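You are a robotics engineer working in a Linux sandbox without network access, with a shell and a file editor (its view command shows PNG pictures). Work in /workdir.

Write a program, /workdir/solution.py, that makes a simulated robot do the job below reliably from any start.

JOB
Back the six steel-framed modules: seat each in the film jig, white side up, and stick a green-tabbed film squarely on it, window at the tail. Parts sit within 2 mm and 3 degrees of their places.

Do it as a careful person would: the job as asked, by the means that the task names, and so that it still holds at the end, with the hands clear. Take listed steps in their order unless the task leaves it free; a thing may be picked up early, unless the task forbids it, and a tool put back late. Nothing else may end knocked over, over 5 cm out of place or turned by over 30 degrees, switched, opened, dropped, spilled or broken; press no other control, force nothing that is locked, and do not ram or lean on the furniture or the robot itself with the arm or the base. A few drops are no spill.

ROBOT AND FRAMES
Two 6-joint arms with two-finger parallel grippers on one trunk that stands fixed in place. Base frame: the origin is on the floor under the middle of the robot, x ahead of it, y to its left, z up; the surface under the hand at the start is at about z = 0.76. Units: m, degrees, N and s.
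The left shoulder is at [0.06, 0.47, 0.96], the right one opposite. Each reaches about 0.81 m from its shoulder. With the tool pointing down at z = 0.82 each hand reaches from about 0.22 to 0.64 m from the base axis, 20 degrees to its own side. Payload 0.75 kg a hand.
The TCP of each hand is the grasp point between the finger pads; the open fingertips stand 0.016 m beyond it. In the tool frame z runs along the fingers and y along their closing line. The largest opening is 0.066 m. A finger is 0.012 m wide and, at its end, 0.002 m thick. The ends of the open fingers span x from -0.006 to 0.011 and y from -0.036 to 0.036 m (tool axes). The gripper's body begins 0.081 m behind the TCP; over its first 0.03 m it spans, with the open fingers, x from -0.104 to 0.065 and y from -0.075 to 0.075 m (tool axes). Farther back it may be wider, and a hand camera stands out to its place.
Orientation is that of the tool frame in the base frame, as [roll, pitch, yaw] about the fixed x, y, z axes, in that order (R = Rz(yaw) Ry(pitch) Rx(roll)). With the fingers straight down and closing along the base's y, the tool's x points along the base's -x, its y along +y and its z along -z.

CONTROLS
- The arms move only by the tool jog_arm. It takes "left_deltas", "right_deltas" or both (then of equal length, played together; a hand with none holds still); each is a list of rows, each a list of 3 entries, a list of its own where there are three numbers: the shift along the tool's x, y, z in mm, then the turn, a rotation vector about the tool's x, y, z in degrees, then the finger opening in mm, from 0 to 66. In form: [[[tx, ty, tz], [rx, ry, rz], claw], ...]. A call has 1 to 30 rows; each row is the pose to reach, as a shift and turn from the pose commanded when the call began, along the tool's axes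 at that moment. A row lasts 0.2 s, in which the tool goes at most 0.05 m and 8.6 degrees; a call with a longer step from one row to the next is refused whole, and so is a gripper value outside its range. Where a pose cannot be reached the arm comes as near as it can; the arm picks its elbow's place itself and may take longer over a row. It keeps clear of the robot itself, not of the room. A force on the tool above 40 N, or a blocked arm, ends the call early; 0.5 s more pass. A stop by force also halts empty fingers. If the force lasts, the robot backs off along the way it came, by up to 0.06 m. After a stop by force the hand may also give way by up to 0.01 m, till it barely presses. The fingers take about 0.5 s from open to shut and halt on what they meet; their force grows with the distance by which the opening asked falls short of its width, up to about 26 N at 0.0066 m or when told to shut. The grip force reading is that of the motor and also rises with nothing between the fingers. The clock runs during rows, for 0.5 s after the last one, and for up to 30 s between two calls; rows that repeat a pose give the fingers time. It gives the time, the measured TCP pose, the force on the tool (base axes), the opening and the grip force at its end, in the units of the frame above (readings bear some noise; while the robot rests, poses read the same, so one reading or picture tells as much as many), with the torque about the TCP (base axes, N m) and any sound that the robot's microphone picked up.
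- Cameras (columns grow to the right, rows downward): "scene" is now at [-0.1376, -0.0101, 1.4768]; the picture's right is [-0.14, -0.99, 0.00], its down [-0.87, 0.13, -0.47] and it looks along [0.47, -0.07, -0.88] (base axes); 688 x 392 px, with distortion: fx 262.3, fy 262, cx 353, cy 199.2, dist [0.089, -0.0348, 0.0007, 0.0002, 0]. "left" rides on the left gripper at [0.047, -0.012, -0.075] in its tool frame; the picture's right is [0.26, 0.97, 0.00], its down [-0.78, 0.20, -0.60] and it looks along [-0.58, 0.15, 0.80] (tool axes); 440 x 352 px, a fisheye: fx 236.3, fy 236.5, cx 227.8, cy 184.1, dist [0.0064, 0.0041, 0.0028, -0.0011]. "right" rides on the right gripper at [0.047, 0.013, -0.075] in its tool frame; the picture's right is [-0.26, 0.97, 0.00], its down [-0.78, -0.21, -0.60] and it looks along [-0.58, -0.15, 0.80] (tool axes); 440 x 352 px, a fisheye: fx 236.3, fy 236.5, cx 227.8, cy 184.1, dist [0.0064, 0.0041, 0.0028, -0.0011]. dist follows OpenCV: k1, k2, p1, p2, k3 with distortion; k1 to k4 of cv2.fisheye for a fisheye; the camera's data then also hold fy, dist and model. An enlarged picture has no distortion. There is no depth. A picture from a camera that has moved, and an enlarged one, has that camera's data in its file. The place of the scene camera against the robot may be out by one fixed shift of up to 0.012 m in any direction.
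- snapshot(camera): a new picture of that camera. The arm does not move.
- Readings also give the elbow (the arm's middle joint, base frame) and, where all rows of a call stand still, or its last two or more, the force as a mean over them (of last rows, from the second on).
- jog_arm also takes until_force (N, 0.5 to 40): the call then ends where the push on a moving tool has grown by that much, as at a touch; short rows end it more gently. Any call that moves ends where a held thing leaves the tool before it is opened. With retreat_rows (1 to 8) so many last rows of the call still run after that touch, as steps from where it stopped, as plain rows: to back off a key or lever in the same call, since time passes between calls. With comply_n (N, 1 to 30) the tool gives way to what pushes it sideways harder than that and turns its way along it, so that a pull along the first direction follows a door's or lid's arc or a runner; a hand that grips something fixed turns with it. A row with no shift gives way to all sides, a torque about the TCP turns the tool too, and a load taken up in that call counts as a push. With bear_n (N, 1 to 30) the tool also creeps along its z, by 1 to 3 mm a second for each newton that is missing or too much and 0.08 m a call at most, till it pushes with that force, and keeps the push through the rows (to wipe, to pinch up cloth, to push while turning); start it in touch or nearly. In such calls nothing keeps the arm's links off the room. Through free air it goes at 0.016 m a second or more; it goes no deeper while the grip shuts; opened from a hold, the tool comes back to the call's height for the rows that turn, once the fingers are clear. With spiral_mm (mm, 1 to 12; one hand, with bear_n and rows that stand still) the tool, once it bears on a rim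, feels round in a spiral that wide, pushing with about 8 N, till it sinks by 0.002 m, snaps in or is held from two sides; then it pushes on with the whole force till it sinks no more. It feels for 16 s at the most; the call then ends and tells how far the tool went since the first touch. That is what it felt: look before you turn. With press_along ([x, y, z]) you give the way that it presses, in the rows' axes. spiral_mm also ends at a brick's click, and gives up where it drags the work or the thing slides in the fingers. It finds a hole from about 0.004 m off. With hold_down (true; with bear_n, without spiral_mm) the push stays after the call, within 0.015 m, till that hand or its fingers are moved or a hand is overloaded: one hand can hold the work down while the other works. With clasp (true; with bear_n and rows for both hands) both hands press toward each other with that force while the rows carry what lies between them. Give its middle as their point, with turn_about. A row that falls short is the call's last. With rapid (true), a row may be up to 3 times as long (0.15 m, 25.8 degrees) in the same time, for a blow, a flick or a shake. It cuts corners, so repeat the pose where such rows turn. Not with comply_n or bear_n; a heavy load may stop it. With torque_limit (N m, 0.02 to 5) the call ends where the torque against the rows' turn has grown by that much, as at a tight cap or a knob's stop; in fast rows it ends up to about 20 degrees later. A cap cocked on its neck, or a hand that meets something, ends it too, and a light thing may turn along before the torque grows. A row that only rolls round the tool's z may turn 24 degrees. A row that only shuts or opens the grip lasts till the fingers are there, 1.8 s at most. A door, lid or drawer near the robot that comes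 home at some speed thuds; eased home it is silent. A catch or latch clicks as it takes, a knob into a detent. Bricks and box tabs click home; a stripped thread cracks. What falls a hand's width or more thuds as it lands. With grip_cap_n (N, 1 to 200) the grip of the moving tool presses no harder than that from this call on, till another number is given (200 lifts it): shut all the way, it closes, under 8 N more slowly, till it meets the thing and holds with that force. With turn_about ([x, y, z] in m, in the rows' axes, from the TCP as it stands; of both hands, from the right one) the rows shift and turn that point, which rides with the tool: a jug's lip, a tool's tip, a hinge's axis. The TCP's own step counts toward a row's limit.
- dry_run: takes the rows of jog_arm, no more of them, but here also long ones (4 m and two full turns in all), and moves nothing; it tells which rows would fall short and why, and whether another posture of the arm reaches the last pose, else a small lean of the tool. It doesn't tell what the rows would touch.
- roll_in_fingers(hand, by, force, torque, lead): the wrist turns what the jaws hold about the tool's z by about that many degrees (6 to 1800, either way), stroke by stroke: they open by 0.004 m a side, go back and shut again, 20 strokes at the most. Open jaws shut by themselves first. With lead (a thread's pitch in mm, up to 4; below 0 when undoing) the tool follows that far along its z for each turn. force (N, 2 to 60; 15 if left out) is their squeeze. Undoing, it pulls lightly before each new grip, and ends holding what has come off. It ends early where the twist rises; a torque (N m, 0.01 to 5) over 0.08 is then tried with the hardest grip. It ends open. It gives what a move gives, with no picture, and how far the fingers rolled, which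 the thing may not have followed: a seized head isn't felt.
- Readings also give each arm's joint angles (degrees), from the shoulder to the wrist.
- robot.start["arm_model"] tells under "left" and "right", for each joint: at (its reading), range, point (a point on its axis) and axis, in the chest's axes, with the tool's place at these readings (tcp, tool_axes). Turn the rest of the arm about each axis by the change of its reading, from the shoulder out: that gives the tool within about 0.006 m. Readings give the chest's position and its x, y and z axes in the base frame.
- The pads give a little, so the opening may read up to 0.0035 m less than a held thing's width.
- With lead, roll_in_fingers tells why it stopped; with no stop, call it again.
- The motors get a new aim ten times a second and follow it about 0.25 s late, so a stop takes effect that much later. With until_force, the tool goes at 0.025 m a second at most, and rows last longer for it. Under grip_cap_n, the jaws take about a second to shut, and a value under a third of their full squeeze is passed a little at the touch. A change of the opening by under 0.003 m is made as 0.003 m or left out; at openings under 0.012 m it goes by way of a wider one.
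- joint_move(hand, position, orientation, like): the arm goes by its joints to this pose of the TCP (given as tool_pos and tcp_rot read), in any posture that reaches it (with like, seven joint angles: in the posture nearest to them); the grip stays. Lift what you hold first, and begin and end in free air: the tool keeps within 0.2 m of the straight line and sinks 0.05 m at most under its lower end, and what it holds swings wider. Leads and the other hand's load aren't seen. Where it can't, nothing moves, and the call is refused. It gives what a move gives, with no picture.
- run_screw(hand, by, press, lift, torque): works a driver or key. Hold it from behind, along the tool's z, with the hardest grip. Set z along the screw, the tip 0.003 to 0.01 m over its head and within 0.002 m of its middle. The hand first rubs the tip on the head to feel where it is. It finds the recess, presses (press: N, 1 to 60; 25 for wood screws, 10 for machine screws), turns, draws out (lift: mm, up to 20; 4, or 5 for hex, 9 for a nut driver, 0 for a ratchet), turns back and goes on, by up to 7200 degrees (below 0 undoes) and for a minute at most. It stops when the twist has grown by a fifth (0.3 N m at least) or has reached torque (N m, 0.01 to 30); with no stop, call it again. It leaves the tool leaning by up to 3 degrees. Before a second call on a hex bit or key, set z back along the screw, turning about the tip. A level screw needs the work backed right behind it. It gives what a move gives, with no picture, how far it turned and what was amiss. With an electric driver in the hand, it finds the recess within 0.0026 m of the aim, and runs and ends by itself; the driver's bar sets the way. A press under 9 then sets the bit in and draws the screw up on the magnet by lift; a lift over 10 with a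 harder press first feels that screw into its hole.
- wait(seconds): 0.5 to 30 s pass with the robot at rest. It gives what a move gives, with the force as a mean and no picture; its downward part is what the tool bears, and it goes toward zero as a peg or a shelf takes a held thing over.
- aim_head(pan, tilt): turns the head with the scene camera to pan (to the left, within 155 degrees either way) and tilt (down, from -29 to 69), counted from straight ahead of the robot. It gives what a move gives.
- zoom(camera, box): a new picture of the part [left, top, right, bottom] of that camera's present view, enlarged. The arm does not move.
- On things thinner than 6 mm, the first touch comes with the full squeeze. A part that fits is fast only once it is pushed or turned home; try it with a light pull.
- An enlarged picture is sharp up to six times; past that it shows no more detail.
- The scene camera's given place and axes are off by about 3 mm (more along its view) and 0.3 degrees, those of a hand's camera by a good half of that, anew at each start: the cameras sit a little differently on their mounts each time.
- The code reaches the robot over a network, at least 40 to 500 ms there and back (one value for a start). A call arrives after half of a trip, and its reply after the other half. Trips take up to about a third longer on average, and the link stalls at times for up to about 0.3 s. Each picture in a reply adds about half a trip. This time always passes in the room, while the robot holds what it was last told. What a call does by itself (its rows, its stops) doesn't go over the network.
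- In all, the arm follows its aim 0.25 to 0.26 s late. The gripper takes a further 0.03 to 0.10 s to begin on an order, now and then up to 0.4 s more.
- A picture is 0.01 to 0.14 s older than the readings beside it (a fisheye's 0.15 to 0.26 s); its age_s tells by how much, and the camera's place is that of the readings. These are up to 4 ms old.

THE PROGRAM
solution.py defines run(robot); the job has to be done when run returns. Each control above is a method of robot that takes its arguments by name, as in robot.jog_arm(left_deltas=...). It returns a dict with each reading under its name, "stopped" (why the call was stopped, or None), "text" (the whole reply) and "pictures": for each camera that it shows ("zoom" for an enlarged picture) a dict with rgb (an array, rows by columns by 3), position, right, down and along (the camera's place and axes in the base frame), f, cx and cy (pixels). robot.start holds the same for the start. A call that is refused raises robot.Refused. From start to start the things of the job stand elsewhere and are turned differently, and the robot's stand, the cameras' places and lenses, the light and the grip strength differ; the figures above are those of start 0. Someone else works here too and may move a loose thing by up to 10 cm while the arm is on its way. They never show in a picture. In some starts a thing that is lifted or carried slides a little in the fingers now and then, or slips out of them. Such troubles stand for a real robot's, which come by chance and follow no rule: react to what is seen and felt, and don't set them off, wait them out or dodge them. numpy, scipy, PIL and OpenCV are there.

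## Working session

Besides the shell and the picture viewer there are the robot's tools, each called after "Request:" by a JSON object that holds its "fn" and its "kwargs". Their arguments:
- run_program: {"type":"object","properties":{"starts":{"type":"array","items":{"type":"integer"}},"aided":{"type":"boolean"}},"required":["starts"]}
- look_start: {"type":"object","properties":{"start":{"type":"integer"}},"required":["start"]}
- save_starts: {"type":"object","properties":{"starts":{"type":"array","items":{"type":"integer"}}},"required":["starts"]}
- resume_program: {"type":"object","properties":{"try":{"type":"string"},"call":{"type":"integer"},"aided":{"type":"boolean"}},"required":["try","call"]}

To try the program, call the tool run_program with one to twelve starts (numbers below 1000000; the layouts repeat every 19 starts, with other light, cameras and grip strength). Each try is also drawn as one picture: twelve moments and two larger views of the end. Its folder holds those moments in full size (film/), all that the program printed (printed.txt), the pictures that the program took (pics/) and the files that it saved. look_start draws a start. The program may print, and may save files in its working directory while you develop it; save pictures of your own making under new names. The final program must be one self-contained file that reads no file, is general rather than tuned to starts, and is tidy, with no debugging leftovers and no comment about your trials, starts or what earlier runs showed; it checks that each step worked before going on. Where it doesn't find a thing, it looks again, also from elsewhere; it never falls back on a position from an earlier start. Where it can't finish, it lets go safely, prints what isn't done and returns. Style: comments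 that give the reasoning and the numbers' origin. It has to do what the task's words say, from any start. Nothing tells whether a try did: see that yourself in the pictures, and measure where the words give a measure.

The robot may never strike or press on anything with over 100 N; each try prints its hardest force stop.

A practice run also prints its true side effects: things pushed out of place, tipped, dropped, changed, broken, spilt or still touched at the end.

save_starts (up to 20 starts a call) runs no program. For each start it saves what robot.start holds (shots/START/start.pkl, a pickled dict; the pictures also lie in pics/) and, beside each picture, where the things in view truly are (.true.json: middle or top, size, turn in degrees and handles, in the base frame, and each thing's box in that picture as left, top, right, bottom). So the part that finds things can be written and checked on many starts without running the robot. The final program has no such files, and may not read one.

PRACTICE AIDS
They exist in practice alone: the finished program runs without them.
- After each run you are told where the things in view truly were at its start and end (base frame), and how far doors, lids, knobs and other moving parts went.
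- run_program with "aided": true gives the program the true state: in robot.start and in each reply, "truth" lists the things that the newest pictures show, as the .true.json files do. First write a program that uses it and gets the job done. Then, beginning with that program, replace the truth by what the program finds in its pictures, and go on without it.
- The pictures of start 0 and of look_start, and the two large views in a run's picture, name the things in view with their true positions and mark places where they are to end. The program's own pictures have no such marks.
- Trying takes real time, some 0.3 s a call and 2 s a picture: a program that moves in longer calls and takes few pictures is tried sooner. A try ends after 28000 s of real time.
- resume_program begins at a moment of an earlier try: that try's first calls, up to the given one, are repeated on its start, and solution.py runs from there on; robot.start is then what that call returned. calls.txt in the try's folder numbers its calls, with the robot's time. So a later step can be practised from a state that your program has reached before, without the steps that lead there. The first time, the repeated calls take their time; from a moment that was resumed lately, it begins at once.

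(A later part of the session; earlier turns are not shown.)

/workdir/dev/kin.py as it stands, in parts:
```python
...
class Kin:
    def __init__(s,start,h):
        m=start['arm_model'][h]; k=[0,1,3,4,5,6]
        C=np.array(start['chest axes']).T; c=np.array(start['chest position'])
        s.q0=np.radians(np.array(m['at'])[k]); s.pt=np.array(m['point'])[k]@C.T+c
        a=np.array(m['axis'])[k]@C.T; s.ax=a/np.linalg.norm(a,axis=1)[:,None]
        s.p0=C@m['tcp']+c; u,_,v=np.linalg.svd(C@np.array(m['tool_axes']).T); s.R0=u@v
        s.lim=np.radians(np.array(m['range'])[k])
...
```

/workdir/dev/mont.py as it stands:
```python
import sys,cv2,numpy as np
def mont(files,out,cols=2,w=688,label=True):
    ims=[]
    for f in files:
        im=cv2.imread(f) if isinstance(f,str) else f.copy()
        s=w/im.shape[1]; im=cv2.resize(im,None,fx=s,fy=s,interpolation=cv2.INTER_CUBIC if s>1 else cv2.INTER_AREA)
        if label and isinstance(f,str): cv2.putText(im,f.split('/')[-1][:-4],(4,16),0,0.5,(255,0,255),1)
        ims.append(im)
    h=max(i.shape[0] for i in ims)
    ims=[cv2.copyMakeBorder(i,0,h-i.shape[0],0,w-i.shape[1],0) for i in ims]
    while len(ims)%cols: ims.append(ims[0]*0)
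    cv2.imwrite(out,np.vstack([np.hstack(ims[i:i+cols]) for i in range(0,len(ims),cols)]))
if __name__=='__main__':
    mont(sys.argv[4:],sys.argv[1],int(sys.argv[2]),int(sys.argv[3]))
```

View /workdir/v/a.png

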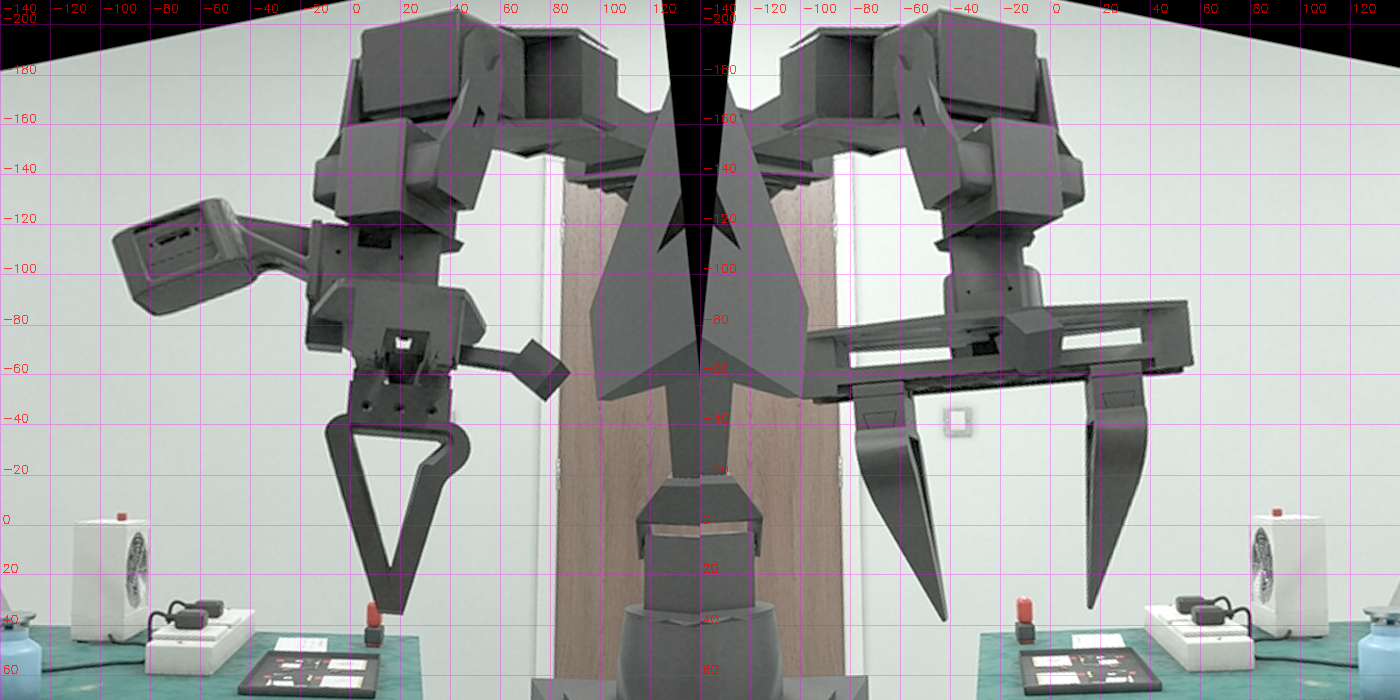

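View /workdir/v/b.png

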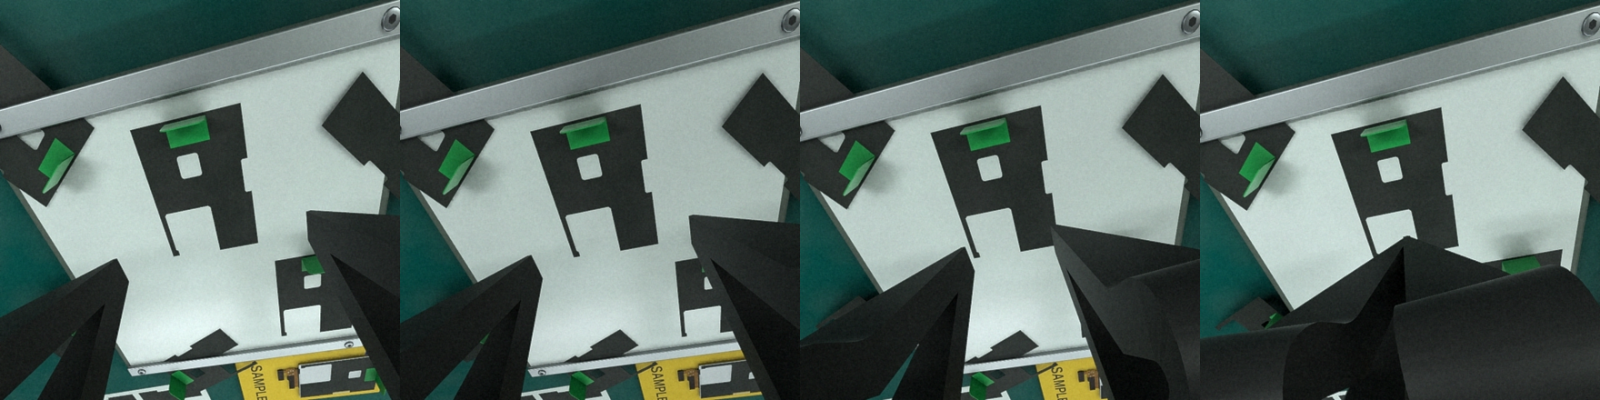

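```bash
mkdir -p /workdir/src; cd /workdir; cat > src/1_geometry.py <<'EOF'
import itertools
import heapq

import cv2
import numpy as np
from scipy.spatial.transform import Rotation

MM = 0.001
DEG = np.pi / 180


# ---------------------------------------------------------------- poses
# A pose is a 4 x 4 matrix; a twist is a small shift and turn in a pose's own axes.

def pose(position=(0, 0, 0), turn=(0, 0, 0)):
    result = np.eye(4)
    result[:3, :3] = cv2.Rodrigues(np.array(turn, float))[0]
    result[:3, 3] = position
    return result


def level(position, yaw):
    return pose(position, (0, 0, yaw))


def from_axes(position, axes):
    """The pose with these (rounded) x, y and z axes."""
    u, _, v = np.linalg.svd(np.array(axes, float).T)
    result = pose(position)
    result[:3, :3] = u @ v
    return result


def inverse(T):
    result = np.eye(4)
    result[:3, :3] = T[:3, :3].T
    result[:3, 3] = -T[:3, :3].T @ T[:3, 3]
    return result


def apply(T, points):
    return np.asarray(points, float) @ T[:3, :3].T + T[:3, 3]


def twisted(T, twist):
    return T @ pose(twist[:3], twist[3:])


def twist_between(A, B):
    """The twist that takes A to B."""
    step = inverse(A) @ B
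    return np.r_[step[:3, 3], Rotation.from_matrix(step[:3, :3]).as_rotvec()]


def adjoint(T):
    """Carries a twist from T's own axes to those that T is given in."""
    R, p = T[:3, :3], T[:3, 3]
    return np.block([[R, np.cross(p, R.T).T], [np.zeros((3, 3)), R]])


def raised(T, height):
    return pose((0, 0, height)) @ T


def yaw_of(T):
    return np.arctan2(T[1, 0], T[0, 0])


def tilt_of(T):
    return np.arccos(np.clip(T[2, 2], -1, 1))


def wrapped(angle):
    return (angle + np.pi) % (2 * np.pi) - np.pi


def distance(A, B):
    return np.linalg.norm(A[:3, 3] - B[:3, 3])


def spread(shift_mm, turn_deg):
    """Covariance of a twist, from standard deviations (one number or three)."""
    return np.diag(np.r_[np.ones(3) * shift_mm * MM, np.ones(3) * turn_deg * DEG] ** 2)


EOF
cat > src/2_shapes.py <<'EOF'
# ---------------------------------------------------------------- the things' shapes
# Sizes are in mm, measured in close pictures from several sides. Every part has its origin
# in the middle of its top, x toward the module's tail (the film's window) and z up.

def box(x, y, z):
    return np.array(list(itertools.product(x, y, z)), float) * MM


def rectangle(x, y, z=0):
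    return [(x[0], y[0], z), (x[1], y[0], z), (x[1], y[1], z), (x[0], y[1], z)]


class Shape:
    """Coloured outlines for the exact fit, and coloured spots for the first search."""

    def __init__(self):
        self.lines, self.spots = [], []

    def line(self, a, b, inward, colour, faces=None, weight=1.0):
        """An edge with its colour on the inward side. With the normals of the two faces
        that meet in it, it counts only where it is part of the silhouette."""
        faces = [(0, 0, 1), (0, 0, -1)] if faces is None else faces
        self.lines.append((np.array(a) * MM, np.array(b) * MM, inward, faces, colour, weight))

    def outline(self, corners, colour, skip=(), weight=1.0):
        """A level polygon that has its colour on the left of the way round."""
        corners = np.array(corners, float)
        for i, (a, b) in enumerate(zip(corners, np.roll(corners, -1, axis=0))):
            if i not in skip:
                self.line(a, b, np.cross((0, 0, 1), b - a), colour, weight=weight)

    def prism(self, base, top, colour, open_top=False):
        """A convex solid between two polygons with matching corners."""
        base, top = np.array(base, float), np.array(top, float)
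        middle, count = np.vstack([base, top]).mean(axis=0), len(base)

        def normal(a, b, c):
            n = np.cross(b - a, c - a)
            return n * np.sign(n @ (a - middle))

        sides = [normal(base[i], base[(i + 1) % count], top[i]) for i in range(count)]
        for i in range(count):
            edges = [(base[i], top[i], sides[i - 1])]
            for end in (base,) if open_top else (base, top):
                edges.append((end[i], end[(i + 1) % count], normal(*end[:3])))
            for a, b, other in edges:
                self.line(a, b, middle - a, colour, [sides[i], other])

    def patch(self, points, colour, weight):
        """Points that show this colour (weight > 0) or do not (weight < 0)."""
        self.spots.append((np.array(points, float) * MM, colour, weight))

    def finish(self, pitch_mm):
        """Samples the edges, leaving out the rounded half millimetre at each corner."""
        samples = []
        for a, b, inward, faces, colour, weight in self.lines:
            length = np.linalg.norm(b - a)
            count = max(1, int(round(length / (pitch_mm * MM))))
            for at in 0.5 * MM + (np.arange(count) + 0.5) / count * (length - MM):
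                along = (b - a) / length
                samples.append((a + at * along, along, inward / np.linalg.norm(inward),
                                faces, colour, weight))
        (self.points, self.along, self.inward, self.faces, self.colour,
         self.weight) = map(np.array, zip(*samples))
        self.pitch = pitch_mm * MM
        return self


def grid(x, y, z=0, step=4):
    """Points that fill a level rectangle."""
    axes = [np.linspace(*span, max(1, int(round((span[1] - span[0]) / step)) + 1))
            for span in (x, y)]
    return [(a, b, z) for a in axes[0] for b in axes[1]]


MODULE_HALF = np.array([37.0, 27.5])
MODULE_THICK = 3.0 * MM


def module_shape():
    shape = Shape()
    x, y = (-MODULE_HALF[0], MODULE_HALF[0]), (-MODULE_HALF[1], MODULE_HALF[1])
    # The steel rim, 1 mm wide, looks anything from white to dark, so it counts less.
    shape.outline(rectangle(x, y), "light", weight=0.4)
    shape.outline(rectangle((-35.9, 36.6), (23.1, 26.2)), "yellow")
    shape.outline(rectangle((-36.4, -22.6), (-39.8, -28), -2.7), "blue", skip=(2,))
    shape.outline([(38.5, -21.5, -1.7), (48.5, -21.5, -1.7), (48.5, -11, -1.7),
                   (41.3, -11, -1.7), (41.3, 9.5, -1.7), (38.5, 9.5, -1.7)],
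                  "orange", skip=(1, 5), weight=0.6)
    shape.patch(grid((-33, 33), (-24, 20), step=8), "light", 1.0)
    shape.patch(grid((-33, 33), (24.6, 24.6)), "yellow", 1.0)
    shape.patch(grid((-34, -25), (-38, -30), -2.7, 3), "blue", 1.0)
    shape.patch(grid((40, 47), (-19.5, -13), -1.7, 3), "orange", 0.5)
    shape.patch(grid((-33, 33), (31, 31), step=8) + grid((-17, 33), (-31, -31), step=8)
                + grid((-42, -42), (-24, 24), step=8), "light", -0.5)
    return shape.finish(1.0)


TAB_X, TAB_HALF_WIDTH, TAB_HEIGHT = -34.8, 10.0, 18.5


def film_shape():
    shape = Shape()
    rim = [(-36.5, -27), (35.2, -27), (35.2, -22.8), (31.4, -22.8), (31.4, -24), (7.4, -24),
           (7.4, 3), (36.5, 3), (36.5, 27), (4.1, 27), (4.1, 23.6), (-12.8, 23.6),
           (-12.8, 27), (-36.5, 27)]
    shape.outline([(x, y, 0) for x, y in rim], "black", skip=(3,))
    shape.outline(rectangle((-20.5, -9.4), (-8.6, 2.6))[::-1], "black")
    y, top = TAB_HALF_WIDTH, TAB_HEIGHT
    shape.outline(rectangle((TAB_X, -24.9), (-y, y)), "green", skip=(3,))
    for a, b, inward in [((-y, 1), (-y, top - 3), (0, 1, 0)), ((y, 1), (y, top - 3), (0, -1, 0)),
                         ((3 - y, top), (y - 3, top), (0, 0, -1))]:
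        shape.line((TAB_X, *a), (TAB_X, *b), np.array(inward), "green", weight=0.3)
    shape.patch(grid((-34, 34), (13, 21), step=6) + grid((-34, 5), (-24, -13), step=6)
                + grid((-6, 5), (-8, 8), step=6), "black", 1.5)
    shape.patch(grid((11, 35), (-20, 0), step=6) + grid((-17, -13), (-5, -1)), "black", -0.6)
    shape.patch(grid((-34, 34), (30, 30), step=6) + grid((-34, 34), (-30, -30), step=6)
                + grid((40, 40), (5, 25), step=6) + grid((-40, -40), (-25, 25), step=6),
                "black", -0.7)
    shape.patch(grid((-32, -27), (-8, 8)) + [(TAB_X, b, c) for b in (-7, 0, 7) for c in (5, 10, 15)],
                "green", 0.8)
    return shape.finish(1.0)


# The jig's origin lies level with the tops of its six pedestals, 20 mm over the bench.
BENCH_Z = 0.76
JIG_Z = BENCH_Z + 20 * MM
NESTS = [(x * MM, y * MM) for x in (-53, 53) for y in (-88, 0, 88)]
POST_TOP = 7.2
# Guide posts of a nest: the axis across them, their side, and their span along the other axis.
POSTS = [(1, 1, (-34, -22)), (1, 1, (22, 34)), (1, -1, (-21, -13)), (1, -1, (22, 34)),
         (0, -1, (-14, 14)), (0, 1, (14, 26))]
NEST_HALF = (37.35, 27.75)


def jig_shape():
    shape, floor, tops, gaps = Shape(), -11.75, [], []
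    for x, y in np.array(NESTS) / MM:
        shift = np.array([x, y, 0])
        shape.prism(*(rectangle((-29.85, 29.85), (-17.85, 17.85), z) + shift
                      for z in (floor, -0.2)), "orange")
        for axis, side, span in POSTS:
            # 6 mm thick, with a lead-in of 2.5 mm over the top 3.7 mm.
            section = [(0, floor), (6.05, floor), (6.05, POST_TOP), (2.5, POST_TOP), (0, 3.5)]
            ends = np.array([[(side * (NEST_HALF[axis] + out), at, z) for out, z in section]
                             for at in span])
            ends = (ends[..., [1, 0, 2]] if axis else ends) + shift
            shape.prism(*ends, "orange")
            tops += [ends[:, 2:].mean(axis=(0, 1)), ends.mean(axis=(0, 1))]
        shape.patch(grid((-26, 26), (-14, 14), step=13) + shift, "orange", 1 / 6)
        gaps += list(grid((0, 10), (-50, 50), floor, 10) + shift)
    shape.patch(tops, "orange", 1.0)
    shape.patch([p for p in gaps if abs((p[1] + 44) % 88 - 44) > 28], "orange", -1.0)
    return shape.finish(1.5)


# A finger is a wedge with a flat pad; its tip stands 16 mm beyond the TCP.
TIP = 16.0


def finger_section(opening_mm, side, back_mm):
    """The corners of a finger's cross-section, so far back from its tip."""
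    x = (-5.4 - 0.28 * back_mm, 5.4 + 0.36 * back_mm)
    y = side * (opening_mm / 2 + np.array([0, 1.3 + 0.36 * back_mm]))
    return rectangle(x, y, TIP - back_mm)


def fingertips_shape(opening_mm):
    shape = Shape()
    for side in (-1, 1):
        shape.prism(finger_section(opening_mm, side, 0), finger_section(opening_mm, side, 25),
                    "black", open_top=True)
    return shape.finish(1.0)


MODULE, FILM, JIG = module_shape(), film_shape(), jig_shape()


EOF
cat > src/3_vision.py <<'EOF'
# ---------------------------------------------------------------- seeing

def ramp(value, low, high):
    return np.clip((value - low) / (high - low), 0, 1)


class View:
    """An enlarged picture (these have no distortion) and the pose of its camera."""

    def __init__(self, picture):
        self.f, self.centre = picture["f"], np.array([picture["cx"], picture["cy"]])
        self.camera = from_axes(picture["position"],
                                [picture[axis] for axis in ("right", "down", "along")])
        self.rgb = cv2.GaussianBlur(picture["rgb"].astype(np.float32), (0, 0), 0.7)
        self.size = np.array(self.rgb.shape[1::-1])
        self.hidden = np.zeros(self.rgb.shape[:2], np.uint8)
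        self.colours = self._colours()

    def _colours(self):
        """How much each pixel looks like each colour, 0 to 1. Hues are ratios, taken after
        balancing on the palest pixels, so that light and colour cast matter little."""
        rgb = cv2.GaussianBlur(self.rgb, (0, 0), 0.5)
        low, high = rgb.min(axis=2), rgb.max(axis=2)
        pale = (low > 0.7 * high) & (low > 110) & (high < 245)
        if pale.sum() > 500:
            white = np.median(rgb[pale], axis=0)
            rgb = rgb * (white.mean() / white)
        r, g, b = np.moveaxis(rgb, 2, 0)
        low, high = rgb.min(axis=2), rgb.max(axis=2)
        scale = high + 15
        grey = 1 - ramp((high - low) / scale, 0.2, 0.36)
        warm = ramp((r - b) / scale, 0.18, 0.34)
        reddish = ramp((r - g) / (np.abs(r - b) + 5), 0.26, 0.42)
        return {"orange": warm * reddish,
                "yellow": ramp((np.minimum(r, g) - b) / scale, 0.12, 0.28) * (1 - reddish),
                "blue": ramp((b - np.maximum(r, g)) / scale, 0.12, 0.26),
                "green": ramp((g - np.maximum(r, b)) / scale, 0.13, 0.27),
                "black": grey * (1 - ramp(high, 80, 125)),
                "light": np.maximum(grey, warm * (1 - reddish)) * ramp(high, 75, 125)}

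    def project(self, points):
        """Pixels of points in the base frame; what is behind the camera falls far outside."""
        local = apply(inverse(self.camera), points)
        return self.f * local[..., :2] / np.maximum(local[..., 2:], 1e-4) + self.centre

    def on_plane(self, pixel, z):
        ray = self.camera[:3, :3] @ np.r_[(np.asarray(pixel) - self.centre) / self.f, 1]
        return self.camera[:3, 3] + ray * (z - self.camera[2, 3]) / ray[2]

    def hide(self, points):
        """Marks what a convex thing with these corners covers, plus two pixels."""
        hull = cv2.convexHull(np.clip(self.project(points), -5000, 5000).astype(np.int32))
        cv2.fillConvexPoly(self.hidden, hull, 1)
        cv2.polylines(self.hidden, [hull], True, 1, 5)

    def sample(self, image, pixels, outside=0):
        pixels = np.clip(pixels, -9, 9999).astype(np.float32)
        flat = pixels.reshape(-1, pixels.shape[-2], 2)
        values = np.concatenate([cv2.remap(image, flat[i:i + 30000], None, cv2.INTER_LINEAR,
                                           borderValue=outside)
                                 for i in range(0, len(flat), 30000)])
        return values.reshape(pixels.shape[:-1] + image.shape[2:])

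    def shows(self, pixels):
        return self.sample(self.hidden, pixels, outside=1) == 0

    def match(self, shape, poses):
        """How well the shape's spots agree with the picture at each pose, -1 to 1."""
        poses = np.asarray(poses)
        score, total = 0, 0
        for points, colour, weight in shape.spots:
            pixels = self.project(points @ poses[:, :3, :3].transpose(0, 2, 1)
                                  + poses[:, None, :3, 3])
            agree = (2 * self.sample(self.colours[colour], pixels) - 1) * self.shows(pixels)
            score, total = score + weight * agree.mean(axis=1), total + abs(weight)
        return score / total

    def search(self, shape, guess, reach, step, yaws):
        """The best match on a grid of shifts and turns about the guess, and its score."""
        count = int(round(reach / step))
        shifts = np.array([(x, y, 0) for x in range(-count, count + 1)
                           for y in range(-count, count + 1)]) * step
        poses = np.repeat([guess @ level((0, 0, 0), yaw) for yaw in yaws], len(shifts), axis=0)
        poses[:, :3, 3] += np.tile(shifts, (len(yaws), 1))
        scores = self.match(shape, poses)
        return poses[scores.argmax()], scores.max()

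    def _silhouette(self, shape, T):
        """The shape's edge samples in sight: indices, pixels, outward normals, spacing."""
        eye = apply(inverse(T), self.camera[:3, 3])
        facing = np.einsum("nfk,nk->nf", shape.faces, eye - shape.points)
        index = np.flatnonzero(facing[:, 0] * facing[:, 1] <= 0)
        pixels = self.project(apply(T, shape.points[index]))
        keep = self.shows(pixels[None])[0] & (np.abs(pixels - self.size / 2)
                                              < self.size / 2 - 4).all(axis=1)
        index, pixels = index[keep], pixels[keep]
        along, inward = (self.project(apply(T, shape.points[index] + 1e-4 * way[index])) - pixels
                         for way in (shape.along, shape.inward))
        length = np.linalg.norm(along, axis=1) + 1e-9
        normals = along[:, ::-1] * (1, -1) / length[:, None]
        normals *= np.where((normals * inward).sum(axis=1) > 0, -1, 1)[:, None]
        return index, pixels, normals, length * shape.pitch / 1e-4

    def _edges(self, pixels, normals, colours, reach):
        """How far along each normal its colour ends (pixels), and where it does at all.
        The colour picks the edge; the steepest change of the picture places it."""
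        steps = np.arange(-reach - 2, reach + 2.01, 0.5)
        line = pixels[:, None] + steps[None, :, None] * normals[:, None]
        inside = np.zeros(line.shape[:2], np.float32)
        for colour in set(colours):
            inside[colours == colour] = self.sample(self.colours[colour], line[colours == colour])
        rgb = self.sample(self.rgb, line)
        slope = np.linalg.norm(np.gradient(rgb, axis=1), axis=2)
        ends = np.zeros_like(inside)
        ends[:, 4:-4] = inside[:, :-8] * (1 - inside[:, 8:])
        ends *= self.shows(line)
        peak = (slope >= np.roll(slope, 1, axis=1)) & (slope > np.roll(slope, -1, axis=1))
        merit = ends * peak * np.sqrt(slope) * np.exp(-0.7 * (steps / reach) ** 2)
        best, row = np.clip(merit.argmax(axis=1), 1, len(steps) - 2), np.arange(len(pixels))
        before, at, after = (slope[row, best + i] for i in (-1, 0, 1))
        fine = 0.25 * (before - after) / np.minimum(before - 2 * at + after, -1e-6)
        return steps[best] + np.clip(fine, -0.5, 0.5), (ends[row, best] > 0.3) & (at > 2)

    def fit(self, shape, start, expected, covariance, reach=10):
        """Moves the shape from start till its outlines lie on the picture's edges, weighed
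        against the expected pose and its covariance. Edges far from the rest are ignored."""
        T, prior = start, np.linalg.inv(covariance)
        result = Fit(T, np.zeros((6, 6)), 0.0, 0.0)
        for reach in [r for r in (16, 10, 7, 5) if r <= reach] + [3.5, 2.5, 2.5]:
            index, pixels, normals, spacing = self._silhouette(shape, T)
            if len(index) < 10:
                break
            shift, found = self._edges(pixels, normals, shape.colour[index], reach)
            points, normals = shape.points[index][found], normals[found]
            goal = (pixels[found] + shift[found, None] * normals)
            length = (shape.weight[index] * spacing)[found]
            for _ in range(4):
                to_camera = inverse(self.camera) @ T
                local = apply(to_camera, points)
                miss = ((goal - self.project(apply(T, points))) * normals).sum(axis=1)
                pull = np.c_[normals, -(normals * local[:, :2]).sum(axis=1) / local[:, 2]]
                pull = pull * self.f / local[:, 2:] @ to_camera[:3, :3]
                jacobian = np.c_[pull, np.cross(points, pull)]
                # An edge 60 pixels long is taken to be good to 0.3 pixels.
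                weight = length / 60 / 0.3 ** 2 / (1 + (miss / (0.45 * reach)) ** 2) ** 2
                information = jacobian.T @ (jacobian * weight[:, None])
                T = twisted(T, np.linalg.solve(
                    information + prior,
                    jacobian.T @ (weight * miss) - prior @ twist_between(expected, T)))
            good = spacing[found][np.abs(miss) < 1].sum()
            result = Fit(T, information, good / spacing.sum(), good)
        return result


class Fit:
    """A fitted pose, what the picture tells about it (an inverse covariance), and how much
    of the outline in sight lies on edges: as a share and in pixels."""

    def __init__(self, T, information, share, length):
        self.pose, self.information, self.share, self.length = T, information, share, length


EOF
cat > dev/lib.py <<'EOF'
import glob,json,cv2,numpy as np,pickle
for _f in sorted(glob.glob('/workdir/src/[1-9]_*.py')): exec(compile(open(_f).read(),_f,'exec'))
np.set_printoptions(linewidth=200,precision=2,suppress=True)
def load(f):
    c=json.load(open(f+'.json')); c['rgb']=cv2.imread(f+'.png')[:,:,::-1].copy(); return c
def draw(view,items,scale=2):
    im=cv2.resize(np.clip(view.rgb,0,255).astype(np.uint8)[:,:,::-1],None,fx=scale,fy=scale,interpolation=cv2.INTER_CUBIC)
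    h=cv2.resize(view.hidden,None,fx=scale,fy=scale,interpolation=cv2.INTER_NEAREST)>0; im[h,0]=np.minimum(im[h,0].astype(int)+50,255)
    for shape,T in items:
        i,px,n,sp=view._silhouette(shape,T)
        if len(i)==0: continue
        d,ok=view._edges(px,n,shape.colour[i],2.5)
        for u,o,dd in zip(px,ok,d): cv2.circle(im,tuple(np.round((u+.5)*scale-.5).astype(int)),1 if scale>1 else 0,((0,255,0) if abs(dd)<1 else (0,255,255)) if o else (255,0,255),-1)
    return im
def tw(t): return np.r_[t[:3]*1000,t[3:]/DEG]
from mont import mont
EOF
cat > dev/t1.py <<'EOF'
import sys,time; sys.path.insert(0,'dev')
from lib import *
J=level((0.41,-0.05,JIG_Z),0); ims=[]
for f in ['004_start0/pics/%03d_zoom'%i for i in(20,22,25,27,30,32,35,37)]+['003_start0/pics/%03d_zoom'%i for i in(24,6)]:
    t=time.time(); v=View(load('runs/'+f))
    g,s=v.search(JIG,J,0.03,0.003,np.arange(-6,7,3)*DEG)
    F=v.fit(JIG,g,J,spread(30,5),16)
    print(f,round(s,2),tw(twist_between(J,F.pose)),round(F.share,2),round(F.length),tw(np.sqrt(np.diag(np.linalg.inv(F.information)))),round(time.time()-t,2))
    ims.append(draw(v,[(JIG,F.pose)]))
v=View(load('runs/003_start0/pics/011_zoom')); M=level((0.347-0.0095,0.241+0.006,0.78),0)
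g,s=v.search(MODULE,M,0.03,0.002,np.arange(-9,10,3)*DEG); F=v.fit(MODULE,g,M,spread(30,5)); print(s,tw(twist_between(M,F.pose)),F.share,F.length); a=draw(v,[(MODULE,F.pose)])
v=View(load('runs/004_start0/pics/045_zoom')); M=level((0.374,-0.322,0.7745),0)
g,s=v.search(FILM,M,0.03,0.002,np.arange(-9,10,3)*DEG); F=v.fit(FILM,g,M,spread(30,5)); print(s,tw(twist_between(M,F.pose)),F.share,F.length); b=draw(v,[(FILM,F.pose)])
L=pickle.load(open('runs/006_start0/log.pkl','rb'))
for k,w,p,e in [(3,65.8,[0.3717,-0.3183,0.8627],[179.4,0.3,-180]),(4,54.7,[0.3713,-0.3183,0.8623],[179.4,0.3,179.9]),(5,29.8,[0.3707,-0.3183,0.862],[179.4,0.2,179.9]),(6,11.8,[0.3704,-0.3183,0.8618],[179.4,0.1,179.9])]:
    v=View(L[k][1]['pictures']['zoom']); T=pose(p,Rotation.from_euler('xyz',e,degrees=True).as_rotvec()); S=fingertips_shape(w)
    F=v.fit(S,T,T,spread(4,0.2),16); print(w,tw(twist_between(T,F.pose)),F.share,F.length, (inverse(T)@v.camera)[:3,3]*1000)
    if k==4: c=draw(v,[(S,F.pose)])
mont([ims[0],a,b,c],'v/a.png',2,760)
EOF
python3 dev/t1.py
```

```text
004_start0/pics/020_zoom 0.39 [ 0.95 -9.76  1.31  0.39  2.84 -2.81] 0.78 2728 [0.04 0.03 0.13 0.1  0.06 0.02] 0.17
004_start0/pics/022_zoom 0.26 [  7.27 -18.06  -2.1   -0.15   1.71  -3.77] 0.67 2681 [0.05 0.03 0.09 0.07 0.05 0.03] 0.15
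004_start0/pics/025_zoom 0.46 [  3.43 -10.94   0.37  -0.02   2.89  -2.89] 0.67 2651 [0.04 0.04 0.09 0.07 0.08 0.03] 0.14
004_start0/pics/027_zoom 0.48 [ 5.61 -7.83  2.41  1.    3.24 -2.63] 0.55 2966 [0.03 0.04 0.06 0.04 0.06 0.02] 0.16
004_start0/pics/030_zoom 0.25 [ 4.06 -9.11  0.27 -0.2   2.73 -2.86] 0.67 2069 [0.04 0.04 0.12 0.09 0.1  0.03] 0.13
004_start0/pics/032_zoom 0.5 [ 3.27 -9.62  1.61  0.1   2.93 -2.84] 0.65 2790 [0.04 0.03 0.09 0.07 0.08 0.03] 0.14
004_start0/pics/035_zoom 0.4 [ 0.98 -9.35  2.02  0.45  2.88 -2.8 ] 0.81 2870 [0.04 0.03 0.12 0.1  0.06 0.02] 0.12
004_start0/pics/037_zoom 0.22 [ 1.98 -8.56  0.64  0.02  2.57 -2.91] 0.76 1870 [0.06 0.04 0.19 0.1  0.14 0.03] 0.12
003_start0/pics/024_zoom 0.62 [-2.98 -8.69  1.61  0.26  3.01 -2.41] 0.75 3465 [0.03 0.03 0.08 0.08 0.06 0.02] 0.15
003_start0/pics/006_zoom 0.98 [ 4.18 -5.23  1.13 -0.26 -0.22  0.06] 0.83 3907 [0.22 0.04 0.28 0.07 0.08 0.03] 0.2
0.94550693 [ 1.85  0.9   0.34  1.6  -1.9  -2.64] 0.9451652777880656 1163.2473975508356
0.97097737 [-3.13 -6.01  0.35  1.    2.7  -3.28] 0.9166505120533165 932.0281991250706
65.8 [ 4.59 -1.88 -5.04 -0.04 -0.01  0.03] 0.29084681124615486 112.32123671948928 [ 48.    12.39 -75.63]
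54.7 [ 4.8  -1.75 -5.91 -0.04 -0.01  0.02] 0.2423781829033716 90.65912944065778 [ 47.92  12.31 -75.83]
29.8 [  6.4   -0.67 -10.9   -0.02   0.01   0.01] 0.1854473205597517 69.70853782411251 [ 47.76  12.11 -75.64]
11.8 [ 1.72 -3.27  0.08 -0.02  0.    0.01] 0.1674092410295651 34.8573831759511 [ 47.79  12.11 -75.56]
```

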